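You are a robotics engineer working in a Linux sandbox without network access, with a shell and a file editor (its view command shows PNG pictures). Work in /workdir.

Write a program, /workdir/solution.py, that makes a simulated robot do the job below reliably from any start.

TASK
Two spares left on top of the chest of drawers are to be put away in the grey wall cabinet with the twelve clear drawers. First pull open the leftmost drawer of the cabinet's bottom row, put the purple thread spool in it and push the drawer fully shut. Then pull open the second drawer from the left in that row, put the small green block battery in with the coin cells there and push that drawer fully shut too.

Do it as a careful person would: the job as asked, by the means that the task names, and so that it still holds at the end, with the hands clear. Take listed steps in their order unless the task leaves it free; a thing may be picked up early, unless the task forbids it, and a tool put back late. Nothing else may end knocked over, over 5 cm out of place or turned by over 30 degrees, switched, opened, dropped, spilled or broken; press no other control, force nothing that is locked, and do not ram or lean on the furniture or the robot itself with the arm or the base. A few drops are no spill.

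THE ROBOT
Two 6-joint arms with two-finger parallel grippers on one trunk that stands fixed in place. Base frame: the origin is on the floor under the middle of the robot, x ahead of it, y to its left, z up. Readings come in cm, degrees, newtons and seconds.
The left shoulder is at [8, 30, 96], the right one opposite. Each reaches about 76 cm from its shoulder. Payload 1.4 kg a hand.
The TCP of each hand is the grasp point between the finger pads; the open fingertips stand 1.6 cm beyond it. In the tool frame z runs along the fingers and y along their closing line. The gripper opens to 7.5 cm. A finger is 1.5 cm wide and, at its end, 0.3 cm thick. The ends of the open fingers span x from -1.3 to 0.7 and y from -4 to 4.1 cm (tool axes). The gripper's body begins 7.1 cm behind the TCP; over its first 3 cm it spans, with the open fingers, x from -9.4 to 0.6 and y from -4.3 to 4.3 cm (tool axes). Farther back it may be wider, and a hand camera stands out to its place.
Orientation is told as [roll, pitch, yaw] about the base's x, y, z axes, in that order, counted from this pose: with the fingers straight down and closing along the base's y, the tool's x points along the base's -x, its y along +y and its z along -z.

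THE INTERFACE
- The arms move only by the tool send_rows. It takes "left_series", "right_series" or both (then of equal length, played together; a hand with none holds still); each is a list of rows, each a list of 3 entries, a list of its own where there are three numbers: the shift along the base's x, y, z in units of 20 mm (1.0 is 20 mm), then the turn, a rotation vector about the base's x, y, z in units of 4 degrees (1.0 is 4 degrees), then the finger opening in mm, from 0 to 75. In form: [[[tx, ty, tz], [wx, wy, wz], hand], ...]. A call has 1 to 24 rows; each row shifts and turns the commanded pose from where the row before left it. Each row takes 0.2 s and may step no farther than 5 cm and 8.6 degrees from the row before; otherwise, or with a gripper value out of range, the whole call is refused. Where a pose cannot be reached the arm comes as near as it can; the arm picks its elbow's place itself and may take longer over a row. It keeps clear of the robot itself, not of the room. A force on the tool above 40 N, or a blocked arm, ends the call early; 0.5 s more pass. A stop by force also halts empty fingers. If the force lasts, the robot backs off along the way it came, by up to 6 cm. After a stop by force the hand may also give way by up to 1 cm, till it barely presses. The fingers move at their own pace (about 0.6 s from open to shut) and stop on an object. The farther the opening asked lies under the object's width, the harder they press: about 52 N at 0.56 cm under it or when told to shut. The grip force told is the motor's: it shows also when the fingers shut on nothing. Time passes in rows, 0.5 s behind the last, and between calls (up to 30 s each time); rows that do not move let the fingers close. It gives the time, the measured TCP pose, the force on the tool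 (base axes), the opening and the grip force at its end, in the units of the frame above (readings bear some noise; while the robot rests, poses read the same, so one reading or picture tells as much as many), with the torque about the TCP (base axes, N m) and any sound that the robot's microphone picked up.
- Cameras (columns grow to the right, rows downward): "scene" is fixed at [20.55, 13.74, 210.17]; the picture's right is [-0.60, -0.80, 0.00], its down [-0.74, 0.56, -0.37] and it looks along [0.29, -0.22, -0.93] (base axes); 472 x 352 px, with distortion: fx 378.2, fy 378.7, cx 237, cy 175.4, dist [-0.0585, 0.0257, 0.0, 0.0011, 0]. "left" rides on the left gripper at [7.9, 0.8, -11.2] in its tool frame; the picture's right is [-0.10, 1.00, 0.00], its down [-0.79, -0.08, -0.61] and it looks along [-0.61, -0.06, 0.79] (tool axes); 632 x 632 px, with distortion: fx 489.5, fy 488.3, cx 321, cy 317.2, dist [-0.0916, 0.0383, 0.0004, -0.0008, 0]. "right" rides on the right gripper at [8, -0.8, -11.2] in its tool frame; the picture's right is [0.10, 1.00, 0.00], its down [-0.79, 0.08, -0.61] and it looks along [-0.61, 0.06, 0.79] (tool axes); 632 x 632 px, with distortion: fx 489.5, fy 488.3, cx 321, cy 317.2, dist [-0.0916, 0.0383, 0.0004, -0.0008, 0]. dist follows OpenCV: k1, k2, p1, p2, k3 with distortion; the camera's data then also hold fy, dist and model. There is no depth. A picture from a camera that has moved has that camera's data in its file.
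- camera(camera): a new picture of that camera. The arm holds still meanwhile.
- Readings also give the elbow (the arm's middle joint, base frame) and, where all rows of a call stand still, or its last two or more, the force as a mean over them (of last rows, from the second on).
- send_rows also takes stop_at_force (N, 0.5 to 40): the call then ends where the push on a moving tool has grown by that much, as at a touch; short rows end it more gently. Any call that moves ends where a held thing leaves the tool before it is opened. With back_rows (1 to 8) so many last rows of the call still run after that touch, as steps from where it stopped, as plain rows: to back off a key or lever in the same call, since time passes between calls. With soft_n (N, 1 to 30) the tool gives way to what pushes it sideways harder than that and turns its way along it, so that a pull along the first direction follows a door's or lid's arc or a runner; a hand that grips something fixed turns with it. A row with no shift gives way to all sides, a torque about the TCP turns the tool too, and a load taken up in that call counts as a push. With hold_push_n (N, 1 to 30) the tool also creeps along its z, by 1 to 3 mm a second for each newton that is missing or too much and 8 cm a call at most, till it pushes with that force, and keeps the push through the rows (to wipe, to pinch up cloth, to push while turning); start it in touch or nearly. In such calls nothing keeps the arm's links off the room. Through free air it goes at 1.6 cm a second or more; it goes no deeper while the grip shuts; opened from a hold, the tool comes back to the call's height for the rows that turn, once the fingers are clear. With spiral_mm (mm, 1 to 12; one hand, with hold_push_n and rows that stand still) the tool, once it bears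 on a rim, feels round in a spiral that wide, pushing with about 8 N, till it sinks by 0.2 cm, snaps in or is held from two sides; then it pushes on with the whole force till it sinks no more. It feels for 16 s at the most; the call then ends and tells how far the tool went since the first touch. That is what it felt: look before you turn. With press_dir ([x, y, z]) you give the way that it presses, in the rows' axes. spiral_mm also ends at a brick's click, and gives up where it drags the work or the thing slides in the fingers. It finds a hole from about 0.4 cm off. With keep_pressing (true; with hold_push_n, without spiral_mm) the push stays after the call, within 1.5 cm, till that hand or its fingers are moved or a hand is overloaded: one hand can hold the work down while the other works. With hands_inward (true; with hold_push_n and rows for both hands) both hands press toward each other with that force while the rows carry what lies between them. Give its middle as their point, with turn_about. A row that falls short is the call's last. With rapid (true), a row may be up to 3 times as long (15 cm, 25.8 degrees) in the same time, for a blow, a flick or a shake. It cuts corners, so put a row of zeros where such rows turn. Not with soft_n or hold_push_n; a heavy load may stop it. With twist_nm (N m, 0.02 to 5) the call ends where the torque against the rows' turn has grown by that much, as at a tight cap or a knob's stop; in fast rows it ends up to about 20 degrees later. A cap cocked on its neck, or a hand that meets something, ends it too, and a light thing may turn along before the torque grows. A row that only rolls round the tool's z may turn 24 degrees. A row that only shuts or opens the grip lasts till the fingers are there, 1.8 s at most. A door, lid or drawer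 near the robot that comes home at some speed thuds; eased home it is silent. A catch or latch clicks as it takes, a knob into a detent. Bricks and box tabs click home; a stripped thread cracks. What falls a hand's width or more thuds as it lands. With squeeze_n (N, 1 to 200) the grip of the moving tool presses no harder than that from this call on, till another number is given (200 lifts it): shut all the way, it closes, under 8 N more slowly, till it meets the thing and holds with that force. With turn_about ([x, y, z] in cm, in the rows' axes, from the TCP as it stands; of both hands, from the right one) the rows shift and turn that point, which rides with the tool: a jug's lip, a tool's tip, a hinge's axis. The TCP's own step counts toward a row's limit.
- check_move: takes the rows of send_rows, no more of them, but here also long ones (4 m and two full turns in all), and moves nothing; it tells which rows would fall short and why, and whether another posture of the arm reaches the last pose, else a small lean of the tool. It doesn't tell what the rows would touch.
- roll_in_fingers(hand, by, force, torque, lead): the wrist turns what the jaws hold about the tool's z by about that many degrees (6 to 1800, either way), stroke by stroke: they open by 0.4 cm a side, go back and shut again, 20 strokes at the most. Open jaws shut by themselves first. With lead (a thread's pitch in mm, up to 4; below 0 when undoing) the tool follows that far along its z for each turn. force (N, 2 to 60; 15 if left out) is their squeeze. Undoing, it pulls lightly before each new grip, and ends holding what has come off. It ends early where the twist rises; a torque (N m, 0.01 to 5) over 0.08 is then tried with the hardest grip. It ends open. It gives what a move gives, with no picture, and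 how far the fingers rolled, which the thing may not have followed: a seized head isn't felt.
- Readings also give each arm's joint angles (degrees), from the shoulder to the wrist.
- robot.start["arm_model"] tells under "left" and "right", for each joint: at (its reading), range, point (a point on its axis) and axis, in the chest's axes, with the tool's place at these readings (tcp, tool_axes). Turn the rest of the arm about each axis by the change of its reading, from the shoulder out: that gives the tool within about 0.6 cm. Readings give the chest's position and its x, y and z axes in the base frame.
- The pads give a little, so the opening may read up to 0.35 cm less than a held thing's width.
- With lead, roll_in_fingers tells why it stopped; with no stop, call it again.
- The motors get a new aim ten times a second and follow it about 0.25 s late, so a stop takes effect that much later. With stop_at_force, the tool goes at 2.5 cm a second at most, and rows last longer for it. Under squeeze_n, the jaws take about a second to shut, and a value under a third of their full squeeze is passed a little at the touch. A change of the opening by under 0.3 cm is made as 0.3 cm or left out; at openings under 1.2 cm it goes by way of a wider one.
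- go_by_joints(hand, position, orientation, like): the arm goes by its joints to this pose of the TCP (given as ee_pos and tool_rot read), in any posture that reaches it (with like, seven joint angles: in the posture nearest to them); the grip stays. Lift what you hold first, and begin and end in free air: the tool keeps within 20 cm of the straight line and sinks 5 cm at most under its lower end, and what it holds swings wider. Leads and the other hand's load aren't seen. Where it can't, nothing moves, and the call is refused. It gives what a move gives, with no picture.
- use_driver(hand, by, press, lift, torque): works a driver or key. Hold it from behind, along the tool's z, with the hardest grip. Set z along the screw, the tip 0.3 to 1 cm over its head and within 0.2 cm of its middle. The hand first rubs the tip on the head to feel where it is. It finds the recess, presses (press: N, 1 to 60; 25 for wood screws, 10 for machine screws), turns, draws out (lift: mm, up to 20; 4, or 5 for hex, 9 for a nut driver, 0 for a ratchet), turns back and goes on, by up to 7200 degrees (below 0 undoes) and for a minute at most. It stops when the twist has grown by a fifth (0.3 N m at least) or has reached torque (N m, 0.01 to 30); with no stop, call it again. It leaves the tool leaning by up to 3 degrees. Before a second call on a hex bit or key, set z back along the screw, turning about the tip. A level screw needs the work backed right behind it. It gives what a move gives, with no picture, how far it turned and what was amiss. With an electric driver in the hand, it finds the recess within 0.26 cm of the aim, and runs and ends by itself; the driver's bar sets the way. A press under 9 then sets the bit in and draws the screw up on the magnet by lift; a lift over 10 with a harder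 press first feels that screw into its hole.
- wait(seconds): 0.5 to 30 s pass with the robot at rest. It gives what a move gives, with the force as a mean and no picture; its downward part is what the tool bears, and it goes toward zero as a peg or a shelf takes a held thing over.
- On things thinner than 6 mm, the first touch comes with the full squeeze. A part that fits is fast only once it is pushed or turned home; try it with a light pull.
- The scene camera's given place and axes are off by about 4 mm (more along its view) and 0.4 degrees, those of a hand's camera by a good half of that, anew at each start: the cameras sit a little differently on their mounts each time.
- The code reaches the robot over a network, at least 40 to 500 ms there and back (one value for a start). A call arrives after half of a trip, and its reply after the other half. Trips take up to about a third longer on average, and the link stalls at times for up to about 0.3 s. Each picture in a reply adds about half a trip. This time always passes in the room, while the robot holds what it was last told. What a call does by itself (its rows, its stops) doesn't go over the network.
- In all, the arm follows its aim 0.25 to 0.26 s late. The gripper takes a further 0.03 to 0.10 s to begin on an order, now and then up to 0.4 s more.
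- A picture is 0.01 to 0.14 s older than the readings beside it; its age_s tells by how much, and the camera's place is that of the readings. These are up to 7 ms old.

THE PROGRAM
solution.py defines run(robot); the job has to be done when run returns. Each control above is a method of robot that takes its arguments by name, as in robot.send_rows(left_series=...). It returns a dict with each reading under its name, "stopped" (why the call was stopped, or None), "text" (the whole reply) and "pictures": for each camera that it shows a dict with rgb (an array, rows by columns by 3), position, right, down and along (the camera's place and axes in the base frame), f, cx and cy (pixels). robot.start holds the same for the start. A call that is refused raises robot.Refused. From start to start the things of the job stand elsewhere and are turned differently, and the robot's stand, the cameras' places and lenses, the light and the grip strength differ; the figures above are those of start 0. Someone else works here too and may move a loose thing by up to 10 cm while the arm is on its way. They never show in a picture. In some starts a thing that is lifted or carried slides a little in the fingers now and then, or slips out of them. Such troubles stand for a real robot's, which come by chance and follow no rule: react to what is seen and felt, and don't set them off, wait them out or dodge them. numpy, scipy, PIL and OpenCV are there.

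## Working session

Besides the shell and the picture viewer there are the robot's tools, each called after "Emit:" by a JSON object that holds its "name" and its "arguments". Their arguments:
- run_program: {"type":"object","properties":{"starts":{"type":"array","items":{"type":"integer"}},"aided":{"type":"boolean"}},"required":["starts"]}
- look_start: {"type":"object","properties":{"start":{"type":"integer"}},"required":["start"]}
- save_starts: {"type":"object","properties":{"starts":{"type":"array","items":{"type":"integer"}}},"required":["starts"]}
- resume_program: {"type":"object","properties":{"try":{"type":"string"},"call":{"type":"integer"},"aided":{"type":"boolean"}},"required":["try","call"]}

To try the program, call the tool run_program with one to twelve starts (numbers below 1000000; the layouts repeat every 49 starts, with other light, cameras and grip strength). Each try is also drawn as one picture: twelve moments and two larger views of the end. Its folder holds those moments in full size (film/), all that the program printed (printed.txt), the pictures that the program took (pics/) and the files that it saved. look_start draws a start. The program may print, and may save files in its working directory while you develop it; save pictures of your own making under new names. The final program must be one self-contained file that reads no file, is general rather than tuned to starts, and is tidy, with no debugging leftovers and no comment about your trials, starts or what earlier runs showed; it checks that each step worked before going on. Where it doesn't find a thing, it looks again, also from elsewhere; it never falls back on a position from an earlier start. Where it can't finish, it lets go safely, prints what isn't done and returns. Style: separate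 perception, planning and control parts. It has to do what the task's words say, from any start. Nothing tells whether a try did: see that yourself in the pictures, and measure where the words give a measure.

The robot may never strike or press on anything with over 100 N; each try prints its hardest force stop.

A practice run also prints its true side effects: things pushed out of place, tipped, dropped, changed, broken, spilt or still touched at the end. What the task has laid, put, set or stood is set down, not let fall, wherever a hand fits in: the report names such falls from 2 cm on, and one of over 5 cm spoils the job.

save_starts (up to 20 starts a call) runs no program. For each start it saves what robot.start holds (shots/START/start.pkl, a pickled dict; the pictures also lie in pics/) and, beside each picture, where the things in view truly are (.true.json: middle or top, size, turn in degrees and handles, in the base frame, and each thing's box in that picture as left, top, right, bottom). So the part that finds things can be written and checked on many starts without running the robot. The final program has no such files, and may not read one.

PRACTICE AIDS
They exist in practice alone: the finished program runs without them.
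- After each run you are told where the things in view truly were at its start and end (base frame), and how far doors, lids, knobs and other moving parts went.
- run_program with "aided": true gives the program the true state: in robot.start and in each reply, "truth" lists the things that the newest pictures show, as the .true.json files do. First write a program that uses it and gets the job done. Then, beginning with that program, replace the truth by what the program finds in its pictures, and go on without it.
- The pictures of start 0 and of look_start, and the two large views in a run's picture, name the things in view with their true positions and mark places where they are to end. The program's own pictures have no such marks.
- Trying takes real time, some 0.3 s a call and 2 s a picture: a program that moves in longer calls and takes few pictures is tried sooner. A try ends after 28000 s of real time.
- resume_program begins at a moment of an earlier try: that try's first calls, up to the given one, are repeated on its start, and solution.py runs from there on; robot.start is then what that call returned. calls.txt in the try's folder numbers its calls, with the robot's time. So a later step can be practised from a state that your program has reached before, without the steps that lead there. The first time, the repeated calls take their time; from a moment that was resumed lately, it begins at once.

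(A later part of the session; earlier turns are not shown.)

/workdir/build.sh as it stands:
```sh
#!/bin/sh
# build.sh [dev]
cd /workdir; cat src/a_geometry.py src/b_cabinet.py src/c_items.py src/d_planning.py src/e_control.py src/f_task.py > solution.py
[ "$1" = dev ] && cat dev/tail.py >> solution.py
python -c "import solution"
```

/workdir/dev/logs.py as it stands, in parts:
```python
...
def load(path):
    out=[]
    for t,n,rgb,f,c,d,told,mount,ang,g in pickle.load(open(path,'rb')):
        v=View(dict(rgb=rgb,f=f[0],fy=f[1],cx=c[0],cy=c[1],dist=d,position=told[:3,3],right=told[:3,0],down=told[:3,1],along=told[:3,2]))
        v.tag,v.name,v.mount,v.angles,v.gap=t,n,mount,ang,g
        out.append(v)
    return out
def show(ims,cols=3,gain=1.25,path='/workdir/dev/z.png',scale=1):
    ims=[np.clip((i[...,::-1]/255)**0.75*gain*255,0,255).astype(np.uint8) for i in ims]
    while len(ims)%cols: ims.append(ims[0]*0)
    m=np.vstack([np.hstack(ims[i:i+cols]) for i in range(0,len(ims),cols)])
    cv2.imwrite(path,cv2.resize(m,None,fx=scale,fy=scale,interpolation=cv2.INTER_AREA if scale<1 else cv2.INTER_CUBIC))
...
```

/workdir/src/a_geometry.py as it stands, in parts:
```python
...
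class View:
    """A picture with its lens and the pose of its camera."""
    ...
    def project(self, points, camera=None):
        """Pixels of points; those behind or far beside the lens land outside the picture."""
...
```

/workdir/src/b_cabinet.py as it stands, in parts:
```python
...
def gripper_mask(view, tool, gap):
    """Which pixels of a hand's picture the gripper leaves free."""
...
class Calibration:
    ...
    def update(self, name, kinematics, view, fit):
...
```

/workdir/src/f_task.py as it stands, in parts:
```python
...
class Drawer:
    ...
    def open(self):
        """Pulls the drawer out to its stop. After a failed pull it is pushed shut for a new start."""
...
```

```bash
cd /workdir && cat src/e_control.py src/f_task.py; cat dev/tail.py
```

```text
# ======================================================================================
# Control: one arm
# ======================================================================================

class Trouble(Exception):
    """A step that did not work."""


class Arm:
    """Moves one arm. The motors' readings ("told") differ from the true pose of the tool by
    an offset in each joint and a small rest; both are learnt from pictures of the cabinet."""

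    DEAD_BAND = np.array([0.3, 0.38, 0.48, 0.5, 0.42, 0.4])

    def __init__(self, robot, name, calibration):
        self.robot, self.name, self.calibration = robot, name, calibration
        start = robot.start
        chest = pose(start["chest position"], np.array(start["chest axes"]).T)
        self.kin = Kinematics(start["arm_model"][name], chest)
        self.rest, self.mount_error = np.eye(4), np.eye(4)
        self.note(start)
        self.goal, self.aim, self.bias = self.angles, self.angles, np.zeros(6)
        self.opening, self.clicked = 7.5, False

    def note(self, reply):
        read = lambda key: np.array(reply[self.name + "_" + key], float)
        axes = Rotation.from_euler("xyz", read("tool_rot"), degrees=True).as_matrix() @ FINGERS_DOWN
        self.told = pose(read("ee_pos"), axes)
        self.force, self.gap = read("ft_force"), float(read("finger_gap"))
        exact = self.kin.solve(self.told, 0.3, -5)
        self.angles = read("joint angles")[Kinematics.MOVING] if exact is None else exact

    @property
    def offsets(self):
        return self.calibration.offsets(self.name)

    @property
    def tool(self):
        """The best estimate of the tool's true pose."""
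        return self.kin.forward(self.posture)[0] @ self.rest

    @property
    def posture(self):
        return self.angles + self.offsets

    def angles_for(self, tool):
        """The readings at which the tool truly has this pose. At the end of the arm's reach
        the fingers are raised as little as it takes."""
        across = turn([0, 0, self.kin.bearing(tool[:3, 3])]) @ [0, -1, 0]
        for rise in np.arange(0, 12, 0.5):
            angles = self.kin.solve(nudged(tool, np.append(rise * across, np.zeros(3))) @ inverse(self.rest), 0.2, -3)
            if angles is not None:
                return angles - self.offsets
        raise Trouble(f"a pose is out of the {self.name} arm's reach")

    def play(self, aims, hold=0):
        """Leads the motors' aim through joint angles, one a row, then holds it for some rows."""
        aims = [self.aim] + [np.clip(aim, self.kin.range[:, 0] + 1, self.kin.range[:, 1] - 1) for aim in aims]
        poses = [self.kin.forward(aim)[0] for aim in aims]
        changes = [change_between(a, b) for a, b in zip(poses, poses[1:])] + [np.zeros(6)] * hold
        rows = [[(change[3:] / 2).tolist(), (change[:3] / 4).tolist(), 10 * self.opening] for change in changes]
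        for first in range(0, len(rows), 24):
            reply = self.robot.send_rows(**{self.name + "_series": rows[first:first + 24]})
            self.note(reply)
            self.clicked = self.clicked or "click" in str(reply.get("heard"))
            if reply["stopped"]:
                self.goal = self.aim = self.angles
                raise Trouble(f"the {self.name} arm was stopped: {reply['stopped']}")
        self.aim = aims[-1]

    def swing(self, corners, step=3.0):
        """Goes by the joints through readings, `step` cm a row, easing in and out. The aim
        runs ahead of each moving joint by as much as its friction holds it back."""
        corners = [self.goal] + list(corners)
        fine = np.vstack([np.linspace(a, b, int(2 + np.abs(b - a).max()), endpoint=False)
                          for a, b in zip(corners, corners[1:])] + [corners[-1]])
        poses = [self.kin.forward(q)[0] for q in fine]
        cost = [max(d / step, a / min(7.0, 4 * step)) for d, a in map(apart, poses, poses[1:])]
        along = np.concatenate([[0], np.cumsum(cost)])
        speeds = np.ones(int(np.ceil(along[-1])) + 2)
        speeds[[0, -1]] = 0.5
        marks = np.cumsum(speeds) / speeds.sum() * along[-1]
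        lead, aims = self.aim - self.goal, []
        for angles in np.column_stack([np.interp(marks, along, joint) for joint in fine.T]):
            pull = np.clip((angles - self.goal) / self.DEAD_BAND * 2, -1, 1)
            lead = lead + np.abs(pull) * (self.bias + np.sign(pull) * self.DEAD_BAND - lead)
            aims.append(angles + lead)
            self.goal = angles
        self.play(aims)

    def line(self, *tools, step=1.5):
        """Takes the tool on straight lines through poses."""
        path = [T for a, b in zip((self.tool,) + tools, tools) for T in line_of_poses(a, b, 1.0, 4.0)]
        self.swing([self.angles_for(T) for T in path], step)

    def learn_bias(self):
        """After a move through free air: what the joints lack beyond their friction."""
        self.bias = self.bias + 0.4 * np.clip(self.goal - self.angles, -1.5, 1.5)

    def settle(self, tool, tolerance=0.1, tries=4):
        """Works off what the soft joints lack of a pose."""
        self.goal = self.angles_for(tool)
        for _ in range(tries):
            distance, angle = apart(self.tool, tool)
            if distance < tolerance and angle < 0.8:
                break
            lack = self.goal - self.angles
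            way = np.sign(lack)
            lead = way * np.maximum(way * (self.aim - self.angles), way * self.bias + 0.8 * self.DEAD_BAND)
            aim = np.where(np.abs(lack) > 0.08, self.goal + np.clip(lead, -3, 3), self.aim)
            self.play(np.linspace(self.aim, aim, 4)[1:])

    def grip(self, opening, rows=4):
        self.opening = opening
        self.play([], rows)

    def placed(self, view):
        """Gives a picture of this hand the best estimate of its camera's pose."""
        view.mount = inverse(self.mount_error) @ view.told_mount
        view.tool = self.kin.forward(view.angles + self.offsets)[0] @ self.rest
        view.pose = view.tool @ view.mount
        view.free = gripper_mask(view, view.tool, view.gap)
        return view

    def look(self, picture=None):
        view = View(picture or self.robot.camera(camera=self.name)["pictures"][self.name])
        view.told_mount, view.angles, view.gap = inverse(self.told) @ view.told, self.angles, self.gap
        return self.placed(view)


# ======================================================================================
# Control: both arms in the room
# ======================================================================================

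class Body:
    """The two arms. One works at a time, and the other is parked meanwhile."""

    def __init__(self, robot):
        self.robot = robot
        self.calibration = Calibration()
        self.layout = Layout(self.calibration)
        self.arms = [Arm(robot, name, self.calibration) for name in ("left", "right")]
        self.busy = None

    def nearest_first(self, place):
        return sorted(self.arms, key=lambda arm: abs(place[1] - arm.kin.foot[1]))

    def room(self, arm, without=None, load=None):
        other = self.arms[arm is self.arms[0]]
        return FreeRoom(arm.kin, other.kin, self.layout.furniture() + self.layout.loose_things(without),
                        max(arm.gap, arm.opening), load)

    def travel(self, arm, tool, step=3.0, without=None, load=None):
        """Takes an arm to a pose by a free way."""
        if self.busy not in (None, arm):
            self.park(self.busy)
        self.busy, arm.rest = arm, np.eye(4)
        corners = self.room(arm, without, load).route(arm.posture, arm.angles_for(tool) + arm.offsets)
        if corners is None:
            raise Trouble(f"the {arm.name} arm has no free way")
        arm.swing([corner - arm.offsets for corner in corners], step)
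        arm.learn_bias()

    def park(self, arm):
        self.travel(arm, parked_tool(arm.kin))
        self.busy = None

    def rise(self, arm):
        """Up from the low start pose. A wrist that may be under the cabinet tilts out from there first."""
        place = arm.tool[:3, 3]
        first = 0.2 if place[0] > 44 else 2.5
        arm.line(pose(place + [1.25, 0, first], aim(76)), pose(place + [1.7, 0, first + 0.6], aim(69)), step=0.7)
        arm.line(pose(place + [1, 0, 8], aim(60)), pose(place + [-3, 0, 15], aim(52)), step=1.8)
        arm.learn_bias()

    def sight_cabinet(self, arm, slack=1.0):
        """Corrects the arm's idea of where it is from a picture of the cabinet's front."""
        view = arm.look()
        fit = CabinetFit(view, inverse(self.layout.cabinet) @ view.pose, 1.5 * slack, 0.7 * slack, 1 + slack)
        if fit.sound():
            self.calibration.update(arm.name, arm.kin, view, fit)
            seen = self.layout.cabinet @ fit.camera @ inverse(view.mount)
            arm.rest = inverse(arm.kin.forward(arm.posture)[0]) @ seen
        return fit.sound()


def persist(step, tries=3):
    """Runs a step, and again if it meets with trouble."""
    for _ in range(tries - 1):
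        try:
            return step()
        except Trouble:
            pass
    return step()


# ======================================================================================
# Control: looking for things
# ======================================================================================

class Scout:
    """Takes the hands' cameras to where they see things, and notes these in the layout."""

    LOOKOUTS = (([28, 24, 118], 15, -22), ([31, 14, 117], 14, -8), ([26, 30, 114], 10, -35))

    def __init__(self, body):
        self.body, self.layout = body, body.layout

    def lookout(self, arm, place, dip, heading):
        side = arm.kin.side
        persist(lambda: self.body.travel(arm, pose(np.multiply(place, [1, side, 1]), aim(dip, heading * side))))
        return arm.look()

    def find_bearings(self):
        """Raises the arms, finds how their cameras sit from the fingers, and finds the cabinet."""
        body, views = self.body, []
        for arm in body.arms:
            first = arm.look(body.robot.start["pictures"][arm.name])
            persist(lambda: body.rise(arm))
            views.append(self.lookout(arm, *self.LOOKOUTS[0]))
            error = mount_error([first, views[-1]])
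            if error is not None:
                arm.mount_error = error
            body.park(arm)
        views = [arm.placed(view) for arm, view in zip(body.arms, views)]
        further = (self.lookout(arm, *lookout) for lookout in self.LOOKOUTS[1:] for arm in body.arms)
        for view in chain(views, further):
            fit = find_cabinet(view)
            if fit:
                return body.calibration.begin(view.pose[:3, 3] - fit.camera[:3, 3])
        raise Trouble("the cabinet was not found")

    def calibrate(self, arm):
        side = arm.kin.side
        for place, dip, heading in (([-25, -6 + 13 * side, 1], 20, -22), ([-21, -6 + 7 * side, 7], 24, -26)):
            tool = pose(apply(self.layout.cabinet, place), aim(dip, heading * side))
            persist(lambda: self.body.travel(arm, tool))
            self.body.sight_cabinet(arm, 2.5)

    def views_of_top(self, arm):
        for aside, heading in ((10, -20), (20, -8)):
            tool = pose([25, self.layout.on_top(-16, -6 + aside * arm.kin.side)[1], 110], aim(62, heading * arm.kin.side))
            persist(lambda: self.body.travel(arm, tool))
            yield arm.look()

    def survey(self, shapes):
        """Finds the spares and the things that stand near them."""
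        views = []
        for arm in self.body.arms:
            self.calibrate(arm)
            views += [(arm, view) for view in self.views_of_top(arm)]
        views = [arm.placed(view) for arm, view in views]
        for kind in (BatteryBox, SprayBottle):
            foot = find_bystander(views, kind, self.layout.on_top(-16, -8))
            if foot is not None:
                self.layout.bystanders[kind] = foot
        for shape in shapes:
            self.spot(shape, views)

    def spot(self, shape, views):
        """Notes the spare's pose if one of these pictures shows it on the top."""
        fits = [find_spare(view, shape, TOP_HEIGHT, self.layout.may_hold_spare) for view in views]
        fits = [fit for fit in fits if fit and fit.score > 0.55 and fit.seen > 0.8]
        if fits:
            self.layout.spares[shape] = max(fits, key=lambda fit: fit.score * fit.seen).pose
        return bool(fits)

    def overlook(self, shape, place, arms):
        """Looks closely at a place, with the first of the arms that has room there."""
        for arm in arms:
            arm.opening = 7.5
            for tool in overlooks(arm.kin, place):
                if self.body.room(arm).clearance_at([tool]) > 2.5:
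                    self.body.travel(arm, tool)
                    return self.spot(shape, [arm.look()])
        return False

    def locate(self, shape, arms):
        """Looks for a spare where it was last, then over all of the top, then closely part by part."""
        at_last_place = lambda: (shape in self.layout.spares
                                 and self.overlook(shape, self.layout.spares[shape][:3, 3], arms))
        if at_last_place():
            return True
        for arm in arms:
            for view in self.views_of_top(arm):
                if self.spot(shape, [view]) and at_last_place():
                    return True
        places = [self.layout.on_top(x, y) for y in (16, 2, -12, -26) for x in (-24, -10)]
        return any(self.overlook(shape, place, self.body.nearest_first(place)) for place in places)


# ======================================================================================
# Control: a drawer
# ======================================================================================

class Drawer:
    def __init__(self, body, column):
        self.body, self.layout, self.column = body, body.layout, column
        self.arms = body.nearest_first(self.frame[:3, 3])

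    @property
    def frame(self):
        return self.layout.drawer(self.column)

    def at_tab(self, x, aside=0.0):
        """The tool with its fingers above and below the tab, x cm farther in than the tab's edge."""
        side = self.arm.kin.side
        return self.frame @ pose(TAB + [x, aside * side, 0], aim(0, -10 * side, 90 * side))

    def at_face(self, x, dip=3.0):
        """The tool with its fingers' ends over the tab, x cm farther in than the drawer's face."""
        axes = aim(dip, self.arm.kin.bearing(self.frame[:3, 3]) / 2.5)
        return self.frame @ pose([x, 0, 7.0] - axes @ FINGER_END, axes)

    def open(self):
        """Pulls the drawer out to its stop. After a failed pull it is pushed shut for a new start."""
        def attempt():
            if self.layout.travel[self.column] > 0:
                self.shut()
            try:
                self.take_tab()
                self.pull()
            finally:
                self.arm.grip(3.0, 3)
                self.arm.line(self.arm.tool @ pose([0, 0, -5.5]))
        persist(attempt)

    def take_tab(self):
        arm = self.arm
        arm.opening = 3.0
        self.body.travel(arm, self.at_tab(-8, 1))
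        sighted = self.body.sight_cabinet(arm) or self.body.sight_cabinet(arm, 2.5)
        arm.line(self.at_tab(-4, 0.5))
        if not (self.body.sight_cabinet(arm) or sighted):
            raise Trouble("the cabinet's front could not be made out")
        arm.line(self.at_tab(-1.2), step=0.8)
        arm.settle(self.at_tab(-1.2), 0.15)
        arm.grip(0.0)
        if not self.holds_tab():
            raise Trouble("the drawer's tab was missed")

    def holds_tab(self):
        return 0.1 < self.arm.gap < 0.6

    def pull(self):
        arm, start, outward = self.arm, self.arm.tool, -self.frame[:3, 0]
        pulled = lambda: (arm.tool - start)[:3, 3] @ outward
        self.layout.travel[self.column] = TRAVEL
        arm.line(shifted(start, (TRAVEL - 1.5) * outward), step=0.8)
        for beyond in (0.5, 1.0, 1.6, 2.2):
            arm.swing([arm.angles_for(shifted(start, (TRAVEL + beyond) * outward))], 0.4)
            if pulled() > TRAVEL - 0.1:
                break
        if not self.holds_tab() or pulled() < TRAVEL - 0.5:
            raise Trouble("the drawer did not come out")
        arm.swing([arm.angles_for(shifted(start, pulled() * outward))], 0.5)

    def pictures(self):
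        """The open drawer as the hand in front of it and the scene camera see it."""
        self.arm.opening = 0.0
        self.body.travel(self.arm, self.at_face(-6.0, 15.0))
        self.body.sight_cabinet(self.arm)
        return [self.arm.look(), View(self.body.robot.camera(camera="scene")["pictures"]["scene"])]

    def shut(self):
        """Pushes the drawer home with the closed fingers, until its catch takes."""
        arm = self.arm
        arm.opening = 0.0
        self.body.travel(arm, self.at_face(-5.0))
        self.body.sight_cabinet(arm)
        arm.line(self.at_face(-2.2))
        arm.settle(self.at_face(-2.2), 0.2, 2)
        arm.clicked, out, home = False, self.layout.travel[self.column], False
        try:
            arm.line(self.at_face(out - 2.0), step=0.8)
            self.layout.travel[self.column] = 0.0
            for beyond in (0.8, 1.5, 2.2, 2.9):
                arm.swing([arm.angles_for(self.at_face(beyond))], 0.3)
                self.body.sight_cabinet(arm)
                lacking = (self.at_face(0.0) - arm.tool)[:3, 3] @ self.frame[:3, 0]
                print("  shut", round(lacking, 2), arm.clicked, arm.force)
                home = lacking < (0.5 if arm.clicked else 0.2 if beyond > 2 else -np.inf)
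                if home:
                    break
        finally:
            arm.line(arm.tool @ pose([0, 0, -7.0]))
            if not home:
                self.layout.travel[self.column] = out
        if not home:
            raise Trouble("the drawer did not go home")


# ======================================================================================
# Control: a spare, from the top into its open drawer
# ======================================================================================

class Carrier:
    def __init__(self, body, scout, drawer, errand):
        self.body, self.layout, self.scout, self.drawer = body, body.layout, scout, drawer
        self.errand, self.shape = errand, errand.shape
        self.arm = self.grasp = self.held = None

    def stow(self):
        """Gets the spare into the drawer, starting over where it was moved, missed or lost."""
        empty, reason, let_go_inside = self.drawer.pictures(), "it was set down again and again", False
        for _ in range(10):
            try:
                if not self.holding():
                    if self.held is not None or let_go_inside:
                        self.held = None
                        if gained_colour(empty, self.drawer.pictures(), self.shape, self.layout.drawer_room(self.drawer.column)):
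                            return
                    if not self.scout.locate(self.shape, self.drawer.arms):
                        if let_go_inside:
                            return
                        reason = f"the {self.shape.name} was not found"
                        break
                    let_go_inside = False
                    if not self.fetch():
                        self.set_down()
                        continue
                let_go_inside = self.put_in()
            except Trouble as trouble:
                reason = trouble
                print("  trouble:", trouble)
        raise Trouble(reason)

    def holding(self):
        if self.held is None:
            return False
        self.arm.grip(0.0, 3)
        if self.arm.gap < 0.3:
            self.layout.spares[self.shape] = resting(self.shape, self.arm.tool @ self.held)
        return self.arm.gap >= 0.3

    def fetch(self):
        """Takes the spare with the arm that does it best. Tells whether it can go straight to the drawer."""
        T = self.layout.spares[self.shape]
        picks = {arm: Pick(self.body.room(arm, self.shape), self.errand, T, self.drawer.frame) for arm in self.drawer.arms}
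        arm = min(picks, key=lambda arm: picks[arm].cost)
        grasp = picks[arm].grasp
        if grasp is None:
            raise Trouble(f"no hand can get at the {self.shape.name}")
        print("grasp", arm.name, grasp.dip, round(wrap(grasp.heading)), stands(T), [(round(p.cost, 1), p.direct) for p in picks.values()])
        self.arm, self.grasp = arm, grasp
        arm.opening = grasp.width + grasp.PLAY
        self.body.travel(arm, grasp.tool(T, grasp.STAND_OFF))
        try:
            found = self.close_in(T)
            arm.grip(0.0, 5)
            if abs(arm.gap + 0.1 - grasp.width) > 0.5:
                raise Trouble(f"the {self.shape.name} was missed")
        except Trouble:
            arm.grip(grasp.width + grasp.PLAY)
            arm.line(grasp.tool(T, grasp.STAND_OFF))
            raise
        self.held = inverse(arm.tool) @ found
        self.held[1, 3] = 0.0
        arm.line(shifted(arm.tool, UP), grasp.lifted(found), step=0.8)
        self.check_hold()
        return picks[arm].direct

    def close_in(self, T):
        """Leads the open fingers round the spare by sight. Gives the spare's pose as last seen."""
        arm, grasp = self.arm, self.grasp
        T = self.follow(T, 1.0)
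        arm.line(grasp.tool(T, 3.0), step=1.0)
        T = self.follow(T, 0.6)
        arm.line(grasp.tool(T), step=0.8)
        for tolerance in (0.3, 0.35, 0.45, 0.7):
            arm.settle(grasp.tool(T), 0.12, 3)
            T = self.follow(T, 0.45)
            error = grasp.tool(T)[:3, 3] - arm.tool[:3, 3]
            print("  error", error)
            if np.linalg.norm(error * [1, 1, 2]) < tolerance:
                return T
        raise Trouble(f"the fingers did not get round the {self.shape.name}")

    def follow(self, T, slack):
        """The spare's pose in a new picture, if it is still about where the grasp expects it."""
        view = self.arm.look()
        fit = SpareFit(view, self.shape, T, [1.5, 1.5, 4, slack, slack, slack / 2], 1.3 * slack)
        print("  follow", round(fit.score, 2), fit.pose[:3, 3])
        if fit.score > 0.48:
            self.layout.spares[self.shape] = fit.pose
        elif not self.scout.spot(self.shape, [view]):
            raise Trouble(f"the {self.shape.name} is gone from its place")
        now = self.layout.spares[self.shape]
        width = 2 * half_extent(self.shape, now[:3, :3], self.grasp.axes[:, 1])
        if apart(now, T)[0] > 3 * slack or stands(now) != stands(T) or abs(width - self.grasp.width) > 0.6:
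            raise Trouble(f"the {self.shape.name} was moved")
        return now

    def check_hold(self):
        """Makes sure that the spare is still held, and sees where it sits between the fingers."""
        if self.arm.gap < 0.3:
            raise Trouble(f"the {self.shape.name} slipped out")
        tool = self.arm.tool
        fit = SpareFit(self.arm.look(), self.shape, tool @ self.held, [0.5, 0.5, 4, 0.3, 0.3, 0.6], 0.8)
        print("  hold", self.arm.gap, round(fit.score, 2), (inverse(tool) @ fit.pose)[:3, 3], change_between(self.held, inverse(tool) @ fit.pose))
        if fit.score > 0.6:
            self.held = inverse(tool) @ fit.pose

    def carry(self, tool):
        self.body.travel(self.arm, tool, 2.0, self.shape, self.held)

    def set_down(self):
        """Stands or lays the spare on a free spot of the top."""
        arm = self.arm
        room = self.body.room(arm, self.shape)
        place = resting_place(self.layout, room, self.grasp, self.layout.spares[self.shape], self.drawer.arm.kin)
        if place is None:
            raise Trouble(f"there is no room to set the {self.shape.name} down")
        T, grasp = place
        self.carry(grasp.lifted(T))
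        self.check_hold()
        tool = pose(T[:3, 3] - grasp.axes @ self.held[:3, 3], grasp.axes)
        arm.line(shifted(tool, UP), tool, step=0.6)
        arm.settle(tool, 0.12, 3)
        arm.grip(grasp.width + grasp.PLAY)
        self.held, self.layout.spares[self.shape] = None, T
        arm.line(grasp.tool(T, grasp.STAND_OFF), step=1.0)

    def release(self):
        release = Release(self.arm.kin, self.drawer.frame, self.errand, self.held, self.arm.gap)
        if release.cost == np.inf:
            self.set_down()
            raise Trouble(f"the {self.shape.name} could not be lowered far enough")
        return release

    def put_in(self):
        """Lowers the spare into the drawer and lets it go there."""
        arm = self.arm
        self.carry(self.release().way_in()[0])
        if not (self.body.sight_cabinet(arm) or self.body.sight_cabinet(arm, 2.5)):
            raise Trouble("the cabinet's front could not be made out")
        self.check_hold()
        arm.line(*self.release().way_in()[:2], step=1.0)
        self.body.sight_cabinet(arm, 0.5)
        self.check_hold()
        release = self.release()
        print("  release", round(release.fall, 2), release.dip, round(release.heading))
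        way = release.way_in()
        arm.settle(way[1], 0.2, 2)
        try:
            arm.line(*way[2:], step=0.6)
            arm.settle(way[-1], 0.15, 2)
            print("  lack", change_between(arm.tool, way[-1]), arm.force)
            arm.look()
            arm.grip(arm.gap + release.OPENING)
            self.held = None
            del self.layout.spares[self.shape]
            arm.look()
        finally:
            arm.line(*(release.way_out() if self.held is None or arm.gap < 0.3 else way[-2::-1]), step=1.2)
        return True


# ======================================================================================
# The job
# ======================================================================================

Errand = namedtuple("Errand", "shape column behind tilt_cost")
ERRANDS = (Errand(Spool(), column=0, behind=2.2, tilt_cost=0.1),
           Errand(Battery(), column=1, behind=6.4, tilt_cost=0.02))


def run(robot):
    body = Body(robot)
    scout = Scout(body)
    scout.find_bearings()
    scout.survey([errand.shape for errand in ERRANDS])
    for errand in ERRANDS:
        drawer = Drawer(body, errand.column)
        drawer.open()
        Carrier(body, scout, drawer, errand).stow()
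        persist(drawer.shut)
    body.park(body.busy)


# ---- development logging ----
import pickle, time, sys
np.set_printoptions(precision=2, suppress=True, linewidth=220)
LOG = dict(views=[], moves=[], truth=[], peeks=[])
_look, _play, _run, _gained = Arm.look, Arm.play, run, gained_colour
def _caller():
    f = sys._getframe(2); names = []
    while f and len(names) < 4: names.append(f.f_code.co_name); f = f.f_back
    return '<'.join(names)
def _pack(v): return {k: (cv2.imencode('.png', x)[1] if k == 'rgb' else x) for k, x in v.__dict__.items() if k not in ('soft', 'log_grey', 'free')}
def look(self, picture=None):
    v = _look(self, picture); v.tag, v.name = _caller(), self.name
    v.cabinet = self.calibration.cabinet; v.offsets = self.offsets.copy(); v.call = SPY.n
    LOG['views'].append(v); v.move = len(LOG['moves']); return v
def play(self, aims, hold=0):
    before = self.angles; stop = None
    try: _play(self, aims, hold)
    except Trouble as t: stop = str(t); raise
    finally: LOG['moves'].append(dict(name=self.name, tag=_caller(), aims=np.array(aims), before=before, angles=self.angles, force=self.force, gap=self.gap, stop=stop, tool=self.tool, call=SPY.n))
def gained_colour(before, after, shape, corners):
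    r = _gained(before, after, shape, corners)
    LOG['peeks'].append(([_pack(v) for v in before], [_pack(v) for v in after], shape.name, corners, r)); return r
Arm.look, Arm.play = look, play
class Spy:
    def __init__(s, r): s.r = r; s.start = r.start; s.Refused = r.Refused; s.truth = {}; s.n = 0; s.t = 0; s.see(r.start); s.out = open('detail.txt', 'w')
    def see(s, reply):
        for t in reply.get('truth') or []: s.truth[t['name']] = t
    def __getattr__(s, k):
        def call(**a):
            reply = getattr(s.r, k)(**a); s.n += 1; s.see(reply); s.t = reply.get('t', s.t); s.text = reply['text']
            if k == 'camera' and a['camera'] != 'scene': LOG['truth'].append((s.n, len(LOG['views']), reply.get('truth')))
            extra = [l for l in reply['text'].split('\n') if not l.startswith(('left_', 'right_', 'chest', 't:', 'left joints', 'right joints', 'stops so far', 'heard: click'))]
            if k == 'send_rows' and extra: print('!! call', s.n, extra)
            return reply
        return call
_print = print
def print(*a):
    _print(SPY.n, *a, file=SPY.out, flush=True)
    if str(a[0]).startswith(('!!', '  trouble', 'calls', 'Not', 'grasp', '  release')): _print(*a)
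def run(robot):
    global SPY
    SPY = Spy(robot); LOG['start'] = {k: v for k, v in robot.start.items()}
    t0 = time.process_time()
    try: _run(SPY)
    finally:
        print('calls', SPY.n, 'robot time', SPY.t, 'cpu', round(time.process_time() - t0, 1))
        LOG['views'] = [_pack(v) for v in LOG['views']]
        pickle.dump(LOG, open('log.pkl', 'wb'))
```

```bash
cd /workdir && ./build.sh dev && echo ok; cat dev/logs.py dev/v1.py dev/v3.py dev/env.py
```

```text
ok
import pickle,numpy as np,cv2
def load(path):
    out=[]
    for t,n,rgb,f,c,d,told,mount,ang,g in pickle.load(open(path,'rb')):
        v=View(dict(rgb=rgb,f=f[0],fy=f[1],cx=c[0],cy=c[1],dist=d,position=told[:3,3],right=told[:3,0],down=told[:3,1],along=told[:3,2]))
        v.tag,v.name,v.mount,v.angles,v.gap=t,n,mount,ang,g
        out.append(v)
    return out
def show(ims,cols=3,gain=1.25,path='/workdir/dev/z.png',scale=1):
    ims=[np.clip((i[...,::-1]/255)**0.75*gain*255,0,255).astype(np.uint8) for i in ims]
    while len(ims)%cols: ims.append(ims[0]*0)
    m=np.vstack([np.hstack(ims[i:i+cols]) for i in range(0,len(ims),cols)])
    cv2.imwrite(path,cv2.resize(m,None,fx=scale,fy=scale,interpolation=cv2.INTER_AREA if scale<1 else cv2.INTER_CUBIC))
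def draw(v,shape,T,k=3,size=200):
    c=v.project(T[:3,3]); pts=v.project(apply(T,shape.outline(apply(inverse(T),v.pose[:3,3]))[0]))
    k=600/max(np.ptp(pts,axis=0).max()*1.8,30)
    M=np.array([[-k,0,300+k*c[0]],[0,-k,300+k*c[1]]])
    im=cv2.warpAffine(v.rgb,M,(600,600),flags=cv2.INTER_CUBIC)
    for p in pts: cv2.circle(im,tuple(np.rint(M@[*p,1]).astype(int).tolist()),2,(255,0,0),-1)
    return im
np.set_printoptions(precision=2,suppress=True,linewidth=200)
def load2(path):
    L=pickle.load(open(path if path.endswith('pkl') else glob.glob(f'/workdir/runs/*{path}')[-1]+'/log.pkl','rb'));out=[]
    for d in L['views']:
        t=d['told'];v=View(dict(rgb=cv2.imdecode(d['rgb'],1),f=d['focal'][0],fy=d['focal'][1],cx=d['centre'][0],cy=d['centre'][1],dist=d['dist'],position=t[:3,3],right=t[:3,0],down=t[:3,1],along=t[:3,2]))
        v.__dict__.update({k:x for k,x in d.items() if k!='rgb'}); v.free=gripper_mask(v,v.tool,v.gap); out.append(v)
    L['views']=out;return L
exec(open('/workdir/dev/env.py').read())
L=load2(sys.argv[1])
for i,v in enumerate(L['views']): 
    if len(sys.argv)<3: print(i,v.name,v.tag,round(v.gap,2),v.tool[:3,3])
if len(sys.argv)>2:
    idx=[int(a) for a in sys.argv[2].split(',')]
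    show([L['views'][i].rgb for i in idx],cols=3 if len(idx)!=4 else 2,scale=float(sys.argv[3]) if len(sys.argv)>3 else 0.75)
exec(open('/workdir/dev/env.py').read())
for r in sys.argv[1:]:
    L=load2(r); V=L['views']
    k=[i for i,v in enumerate(V) if v.tag.startswith('put_in')][0]
    sh=[i for i,v in enumerate(V) if 'shut_drawer' in v.tag and i>k][:2]
    for n,vi,tr in L['truth']:
        if vi in [k-1,k]+sh: 
            print(r,vi,[{a:b for a,b in t.items() if a not in('name','size','box')} for t in tr if t['name'] in('thread spool',)],[t['centre'] for t in tr if t['name']=='valve cap'])
print([t for t in tr if t['name'] in('thread spool','valve cap')][:2])
import time,glob,os,sys,json
for f in sorted(glob.glob('/workdir/src/[a-f]*.py'))+['/workdir/dev/logs.py']: exec(compile(open(f).read(),f,'exec'))
```

Emit:
{"name": "run_program", "arguments": {"starts": [0,4,6,13], "aided": true}}

```text
start 0: the program ran to its end; ended at 257 s after 144 calls; force stops 0; side effects: none; picture: runs/012_start0/film.png
truly, at the start (base frame, cm): bottom left parts cabinet drawer middle [72.3, 1.6, 117.0], slid to 0.0 (shut 0.0, open 12.5); thread spool middle [47.6, 16.8, 88.1], turned -54.0 degrees; bottom second parts cabinet drawer middle [72.3, -8.1, 117.0], slid to 0.0 (shut 0.0, open 12.5); block battery middle [37.7, -6.1, 88.4], turned 68.0 degrees; used battery box middle [45.8, -22.5, 90.0], turned -84.0 degrees; steel parts dish middle [53.8, -43.5, 88.1], turned -90.0 degrees; socket block switch middle [44.5, 55.5, 78.8], slid to 0.0 (shut 0.0, open 1.2); flux remover bottle middle [60.8, 12.0, 97.2], turned -70.0 degrees; top chest drawer middle [51.4, -13.0, 69.1], slid to 0.0 (shut 0.0, open 34.3); measuring jug middle [63.0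, 57.0, 82.2], turned 30.0 degrees; water bottle middle [65.8, -5.0, 96.6], turned -90.0 degrees
truly, at the end (base frame, cm): bottom left parts cabinet drawer middle [72.3, 1.6, 117.0], slid to -0.0 (shut 0.0, open 12.5); thread spool middle [72.8, 0.5, 115.6], turned -113.0 degrees; bottom left parts cabinet drawer inside top [72.5, 1.6, 114.2], turned -90.0 degrees; bottom second parts cabinet drawer middle [72.3, -8.1, 117.0], slid to 0.0 (shut 0.0, open 12.5); block battery middle [69.1, -9.4, 116.0], turned -179.0 degrees; used battery box middle [45.8, -22.5, 90.0], turned -84.0 degrees; steel parts dish middle [53.8, -43.5, 88.1], turned -90.0 degrees; socket block switch middle [44.5, 55.5, 78.8], slid to 0.0 (shut 0.0, open 1.2); flux remover bottle middle [60.8, 12.0, 97.2], turned -70.0 degrees
truly, parts that move: bottom left parts cabinet drawer slides from 0 (shut) to 125 (open) mm: 0 at the start, 0 to 124.8 on the way, -0 at the end; bottom second parts cabinet drawer slides from 0 (shut) to 125 (open) mm: 0 at the start, 0 to 124.8 on the way, 0 at the end; socket block switch slides from 0 (shut) to 12 (open) mm: 0 at the start, 0 to 0 on the way, 0 at the end; top chest drawer slides from 0 (shut) to 343 (open) mm: 0 at the start, 0 to 0 on the way, 0 at the end; flux remover bottle trigger turns from 0 (shut) to 20 (open) degrees: -0 at the start, -0 to -0 on the way, -0 at the end; middle left parts cabinet drawer slides from 0 (shut) to 125 (open) mm: 0 at the start, 0 to 0 on the way, 0 at the end; middle second parts cabinet drawer slides from 0 (shut) to 125 (open) mm: 0 at the start, 0 to 0 on the way, 0 at the end; bottom third parts cabinet drawer slides from 0 (shut) to 125 (open) mm: 0 at the start, 0 to 0 on the way, 0 at the end
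grasp left 25 -18 True [(np.float64(4.7), np.True_), (np.float64(5.0), np.True_)]
  release 4.08 19.0 -24
grasp right 44 66 True [(np.float64(3.1), np.True_), (np.float64(4.7), np.True_)]
  release 2.13 20.0 6
calls 144 robot time 257.2 cpu 10.9

start 4: the program ran to its end; ended at 208 s after 145 calls; force stops 0; side effects: none; picture: runs/012_start4/film.png
truly, at the start (base frame, cm): bottom left parts cabinet drawer middle [67.3, -3.4, 117.0], slid to 0.0 (shut 0.0, open 12.5); thread spool middle [37.1, 15.6, 88.1], turned -40.0 degrees; bottom second parts cabinet drawer middle [67.3, -13.1, 117.0], slid to 0.0 (shut 0.0, open 12.5); block battery middle [35.4, -9.8, 88.4], turned 6.0 degrees; bottom second parts cabinet drawer inside top [67.4, -13.1, 114.2], turned -90.0 degrees; used battery box middle [40.8, -26.2, 90.0], turned -84.0 degrees; steel parts dish middle [48.8, -47.2, 88.1], turned -90.0 degrees; top chest drawer middle [46.4, -18.0, 69.1], slid to 0.0 (shut 0.0, open 34.3); water bottle middle [60.8, -10.0, 96.6], turned -90.0 degrees; measuring jug middle [58.0, 52.0, 82.2], turned 30.0 degrees; flux remover bottle trigger middle [54.8, 9.9, 104.0], turned to -0.0 degrees (shut 0.0, open 20.0); flux remover bottle middle [55.8, 7.0, 97.2], turned -70.0 degrees; lid middle [60.8, -10.0, 107.0], turned -90.0 degrees; sensor cover middle [67.5, -32.6, 114.3], turned 0.0 degrees; sensor cover middle [67.5, -22.9, 114.3], turned 0.0 degrees; bottom right parts cabinet drawer middle [67.3, -32.5, 117.0], slid to 0.0 (shut 0.0, open 12.5)
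truly, at the end (base frame, cm): bottom left parts cabinet drawer middle [67.3, -3.4, 117.0], slid to -0.0 (shut 0.0, open 12.5); thread spool middle [62.4, -4.0, 116.3], turned -80.0 degrees; bottom left parts cabinet drawer inside top [67.5, -3.4, 114.2], turned -90.0 degrees; bottom second parts cabinet drawer middle [67.3, -13.1, 117.0], slid to -0.0 (shut 0.0, open 12.5); block battery middle [70.5, -12.6, 116.0], turned -130.0 degrees; used battery box middle [40.8, -26.2, 90.0], turned -84.0 degrees; steel parts dish middle [48.8, -47.2, 88.1], turned -90.0 degrees; flux remover bottle trigger middle [54.8, 9.9, 104.0], turned to -0.0 degrees (shut 0.0, open 20.0); ultrasonic bath lid middle [14.8, 56.0, 85.1], turned to -0.0 degrees (shut 0.0, open 105.0); lid middle [60.8, -10.0, 107.0], turned -90.0 degrees; sensor cover middle [67.5, -32.6, 114.3], turned 0.0 degrees; bottom right parts cabinet drawer middle [67.3, -32.5, 117.0], slid to 0.0 (shut 0.0, open 12.5); ultrasonic bath middle [13.0, 56.0, 79.8], turned -90.0 degrees; flux remover bottle middle [55.8, 7.0, 97.2], turned -70.0 degrees; sensor cover middle [67.5, -22.9, 114.3], turned 0.0 degrees; bottom third parts cabinet drawer middle [67.3, -22.8, 117.0], slid to 0.0 (shut 0.0, open 12.5)
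truly, parts that move: bottom left parts cabinet drawer slides from 0 (shut) to 125 (open) mm: 0 at the start, 0 to 124.8 on the way, -0 at the end; bottom second parts cabinet drawer slides from 0 (shut) to 125 (open) mm: 0 at the start, 0 to 124.8 on the way, -0 at the end; top chest drawer slides from 0 (shut) to 343 (open) mm: 0 at the start, 0 to 0 on the way, 0 at the end; flux remover bottle trigger turns from 0 (shut) to 20 (open) degrees: -0 at the start, -0 to -0 on the way, -0 at the end; bottom right parts cabinet drawer slides from 0 (shut) to 125 (open) mm: 0 at the start, 0 to 0 on the way, 0 at the end; bottom third parts cabinet drawer slides from 0 (shut) to 125 (open) mm: 0 at the start, 0 to 0 on the way, 0 at the end; middle right parts cabinet drawer slides from 0 (shut) to 125 (open) mm: 0 at the start, 0 to 0 on the way, 0 at the end; middle third parts cabinet drawer slides from 0 (shut) to 125 (open) mm: 0 at the start, 0 to 0 on the way, 0 at the end
grasp right 25 57 True [(np.float64(3.9), np.True_), (np.float64(4.5), np.True_)]
  release 3.81 25.0 16
grasp right 25 10 True [(np.float64(0.9), np.True_), (np.float64(4.6), np.True_)]
  release 0.56 31.0 6
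calls 145 robot time 208.4 cpu 12.2

start 6: the program ran to its end; ended at 244 s after 144 calls; force stops 0; side effects: none; picture: runs/012_start6/film.png
truly, at the start (base frame, cm): bottom left parts cabinet drawer middle [72.3, 1.6, 117.0], slid to 0.0 (shut 0.0, open 12.5); thread spool middle [46.4, 17.6, 88.1], turned -125.0 degrees; bottom second parts cabinet drawer middle [72.3, -8.1, 117.0], slid to 0.0 (shut 0.0, open 12.5); block battery middle [49.3, -5.5, 88.4], turned 18.0 degrees; steel parts dish middle [48.8, -40.0, 88.1], turned -89.0 degrees; used battery box middle [40.8, -19.0, 90.0], turned -84.0 degrees; flux remover bottle middle [60.8, 12.0, 97.2], turned -70.0 degrees; flux remover bottle trigger middle [59.8, 14.9, 104.0], turned to -0.0 degrees (shut 0.0, open 20.0); measuring jug middle [63.0, 57.0, 82.2], turned 30.0 degrees; top chest drawer middle [51.4, -13.0, 69.1], slid to 0.0 (shut 0.0, open 34.3); ultrasonic bath lid middle [19.8, 61.0, 85.1], turned to -0.0 degrees (shut 0.0, open 105.0); ultrasonic bath cord middle [33.7, 65.0, 76.6]; ultrasonic bath middle [18.0, 61.0, 79.8], turned -90.0 degrees; water bottle middle [65.8, -5.0, 96.6], turned -90.0 degrees; sensor cover middle [72.5, -27.6, 114.3], turned 0.0 degrees
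truly, at the end (base frame, cm): bottom left parts cabinet drawer middle [72.3, 1.6, 117.0], slid to -0.0 (shut 0.0, open 12.5); thread spool middle [72.7, 2.7, 115.6], turned 79.0 degrees; bottom left parts cabinet drawer inside top [72.5, 1.6, 114.2], turned -90.0 degrees; bottom second parts cabinet drawer middle [72.3, -8.1, 117.0], slid to 0.0 (shut 0.0, open 12.5); block battery middle [68.8, -8.4, 115.5], turned 165.0 degrees; used battery box middle [40.8, -19.0, 90.0], turned -84.0 degrees; steel parts dish middle [48.8, -40.0, 88.1], turned -89.0 degrees; flux remover bottle trigger middle [59.8, 14.9, 104.0], turned to -0.0 degrees (shut 0.0, open 20.0); ultrasonic bath lid middle [19.8, 61.0, 85.1], turned to -0.0 degrees (shut 0.0, open 105.0); flux remover bottle middle [60.8, 12.0, 97.2], turned -70.0 degrees; ultrasonic bath middle [18.0, 61.0, 79.8], turned -90.0 degrees
truly, parts that move: bottom left parts cabinet drawer slides from 0 (shut) to 125 (open) mm: 0 at the start, 0 to 124.8 on the way, -0 at the end; bottom second parts cabinet drawer slides from 0 (shut) to 125 (open) mm: 0 at the start, 0 to 124.8 on the way, 0 at the end; flux remover bottle trigger turns from 0 (shut) to 20 (open) degrees: -0 at the start, -0 to -0 on the way, -0 at the end; top chest drawer slides from 0 (shut) to 343 (open) mm: 0 at the start, 0 to 0 on the way, 0 at the end; ultrasonic bath lid turns from 0 (shut) to 105 (open) degrees: -0 at the start, -0 to -0 on the way, -0 at the end; bottom right parts cabinet drawer slides from 0 (shut) to 125 (open) mm: 0 at the start, 0 to 0 on the way, 0 at the end; bottom third parts cabinet drawer slides from 0 (shut) to 125 (open) mm: 0 at the start, 0 to 0 on the way, 0 at the end; middle left parts cabinet drawer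 slides from 0 (shut) to 125 (open) mm: 0 at the start, 0 to 0 on the way, 0 at the end
grasp left 25 -18 True [(np.float64(4.7), np.True_), (np.float64(4.9), np.True_)]
  release 4.17 19.0 -24
grasp left 25 -67 True [(inf, False), (np.float64(5.0), np.True_)]
  release 4.29 4.0 -30
calls 144 robot time 244.3 cpu 11.2

start 13: the program ran to its end; ended at 224 s after 148 calls; force stops 0; side effects: none; picture: runs/012_start13/film.png
truly, at the start (base frame, cm): bottom left parts cabinet drawer middle [72.3, -3.4, 117.0], slid to 0.0 (shut 0.0, open 12.5); thread spool middle [44.6, -2.3, 88.1], turned -112.0 degrees; bottom second parts cabinet drawer middle [72.3, -13.1, 117.0], slid to 0.0 (shut 0.0, open 12.5); block battery middle [49.5, -11.5, 88.4], turned -108.0 degrees; used battery box middle [42.7, -24.0, 90.0], turned -84.0 degrees; steel parts dish middle [50.7, -45.0, 88.1], turned -90.0 degrees; top chest drawer middle [51.4, -18.0, 69.1], slid to 0.0 (shut 0.0, open 34.3); water bottle middle [65.8, -10.0, 96.6], turned -90.0 degrees; lid middle [65.8, -10.0, 107.0], turned -90.0 degrees; measuring jug middle [63.0, 52.0, 82.2], turned 30.0 degrees; flux remover bottle trigger middle [59.8, 9.9, 104.0], turned to -0.0 degrees (shut 0.0, open 20.0); flux remover bottle middle [60.8, 7.0, 97.2], turned -70.0 degrees; ultrasonic bath lid middle [19.8, 56.0, 85.1], turned to -0.0 degrees (shut 0.0, open 105.0); ultrasonic bath cord middle [33.7, 60.0, 76.6]; sensor cover middle [72.5, -32.6, 114.3], turned 0.0 degrees; ultrasonic bath middle [18.0, 56.0, 79.8], turned -90.0 degrees
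truly, at the end (base frame, cm): bottom left parts cabinet drawer middle [72.3, -3.4, 117.0], slid to -0.0 (shut 0.0, open 12.5); thread spool middle [71.6, -4.7, 115.6], turned 105.0 degrees; bottom left parts cabinet drawer inside top [72.5, -3.4, 114.2], turned -90.0 degrees; bottom second parts cabinet drawer middle [72.3, -13.1, 117.0], slid to -0.0 (shut 0.0, open 12.5); block battery middle [72.9, -14.5, 115.0], turned -86.0 degrees; bottom second parts cabinet drawer inside top [72.5, -13.1, 114.2], turned -90.0 degrees; used battery box middle [42.7, -24.0, 90.0], turned -84.0 degrees; ultrasonic bath lid middle [19.8, 56.0, 85.1], turned to -0.0 degrees (shut 0.0, open 105.0); steel parts dish middle [50.7, -45.0, 88.1], turned -90.0 degrees; flux remover bottle trigger middle [59.8, 9.9, 104.0], turned to -0.0 degrees (shut 0.0, open 20.0); ultrasonic bath middle [18.0, 56.0, 79.8], turned -90.0 degrees; ultrasonic bath cord middle [33.7, 60.0, 76.6]
truly, parts that move: bottom left parts cabinet drawer slides from 0 (shut) to 125 (open) mm: 0 at the start, 0 to 124.8 on the way, -0 at the end; bottom second parts cabinet drawer slides from 0 (shut) to 125 (open) mm: 0 at the start, 0 to 124.8 on the way, -0 at the end; top chest drawer slides from 0 (shut) to 343 (open) mm: 0 at the start, 0 to 0 on the way, 0 at the end; flux remover bottle trigger turns from 0 (shut) to 20 (open) degrees: -0 at the start, -0 to -0 on the way, -0 at the end; ultrasonic bath lid turns from 0 (shut) to 105 (open) degrees: -0 at the start, -0 to -0 on the way, -0 at the end; bottom right parts cabinet drawer slides from 0 (shut) to 125 (open) mm: 0 at the start, 0 to 0 on the way, 0 at the end; bottom third parts cabinet drawer slides from 0 (shut) to 125 (open) mm: 0 at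 the start, 0 to 0 on the way, 0 at the end; middle right parts cabinet drawer slides from 0 (shut) to 125 (open) mm: 0 at the start, 0 to 0 on the way, 0 at the end
grasp right 25 36 True [(np.float64(4.6), np.True_), (np.float64(5.2), np.True_)]
  release 3.78 19.0 22
grasp right 25 -20 True [(np.float64(2.9), np.True_), (np.float64(7.8), False)]
  release 2.08 21.0 0
calls 148 robot time 223.7 cpu 12.4
```

```bash
cd /workdir && cat runs/012_start0/detail.txt; cat > dev/p1.py <<'E'
exec(open('/workdir/dev/env.py').read())
def unpack(d):
    t=d['told'];v=View(dict(rgb=cv2.imdecode(d['rgb'],1),f=d['focal'][0],fy=d['focal'][1],cx=d['centre'][0],cy=d['centre'][1],dist=d['dist'],position=t[:3,3],right=t[:3,0],down=t[:3,1],along=t[:3,2]))
    v.__dict__.update({k:x for k,x in d.items() if k!='rgb'})
    if 'gap' in d: v.free=gripper_mask(v,v.tool,v.gap)
    return v
def peeks(r):
    L=pickle.load(open(glob.glob(f'/workdir/runs/*{r}')[-1]+'/log.pkl','rb'))
    return [([unpack(d) for d in b],[unpack(d) for d in a],n,c,res) for b,a,n,c,res in L['peeks']]
def crop(v,corners,size=330):
    p=v.project(corners); lo,hi=p.min(0),p.max(0); c=(lo+hi)/2; k=size/(max(hi-lo)*1.25)
    M=np.array([[k,0,size/2-k*c[0]],[0,k,size/2-k*c[1]]])
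    im=cv2.warpAffine(v.rgb,M,(size,size),flags=cv2.INTER_CUBIC)
    for q in p: cv2.circle(im,tuple(np.rint(M@[*q,1]).astype(int).tolist()),2,(255,0,0),-1)
    return im
if __name__=='__main__' and len(sys.argv)>1:
    ims=[]
    for r in sys.argv[1:]:
        for b,a,n,c,res in peeks(r):
            ims+=[crop(b[0],c),crop(a[0],c),crop(b[1],c),crop(a[1],c)]
    show(ims,cols=4,gain=1.0)
E
python dev/p1.py 012_start0 012_start4
```

```text
49 grasp left 25 -18 True [(np.float64(4.7), np.True_), (np.float64(5.0), np.True_)]
51   follow 0.75 [47.55 16.49 87.93]
53   follow 0.61 [47.64 16.58 87.97]
56   follow 0.51 [47.75 16.37 87.97]
56   error [ 0.05 -0.12  0.04]
59   hold 2.66 0.8 [ 2.01 -0.05  1.28] [ 0.57  0.05  0.53  0.07 -0.05 -0.2 ]
62   hold 2.66 0.81 [2.01 0.01 1.28] [-0.2  -0.03 -0.02 -0.01  0.06  0.  ]
65   hold 2.66 0.89 [ 2.04 -0.    1.24] [-0.77  0.   -0.07  0.04 -0.01 -0.04]
65   release 4.08 19.0 -24
70   lack [-0.31 -0.12 -0.28  0.04 -0.11  0.02] [-7.8  4.8 -8. ]
85   shut 0.11 True [-12.6   3.9  -3.7]
105 grasp right 44 66 True [(np.float64(3.1), np.True_), (np.float64(4.7), np.True_)]
107   follow 0.71 [37.7  -5.78 88.1 ]
109   follow 0.74 [37.64 -5.43 88.04]
114   follow 0.69 [37.75 -5.52 88.16]
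114   error [-0.   -0.06  0.01]
117   hold 1.65 0.79 [1.93 0.08 2.18] [ 1.12 -0.06  0.74 -0.04  0.08  0.1 ]
120   hold 1.65 0.8 [1.97 0.1  2.13] [-1.29  0.03 -0.1   0.04  0.02 -0.04]
123   hold 1.65 0.81 [1.89 0.08 2.21] [ 0.52 -0.01  0.07 -0.08 -0.02  0.08]
123   release 2.13 20.0 6
128   lack [ 0.41 -0.3  -0.02  0.1  -0.04  0.11] [2.8 0.4 2.3]
142   shut 0.14 True [-13.6  -4.5  -4.5]
144 calls 144 robot time 257.2 cpu 10.9
```

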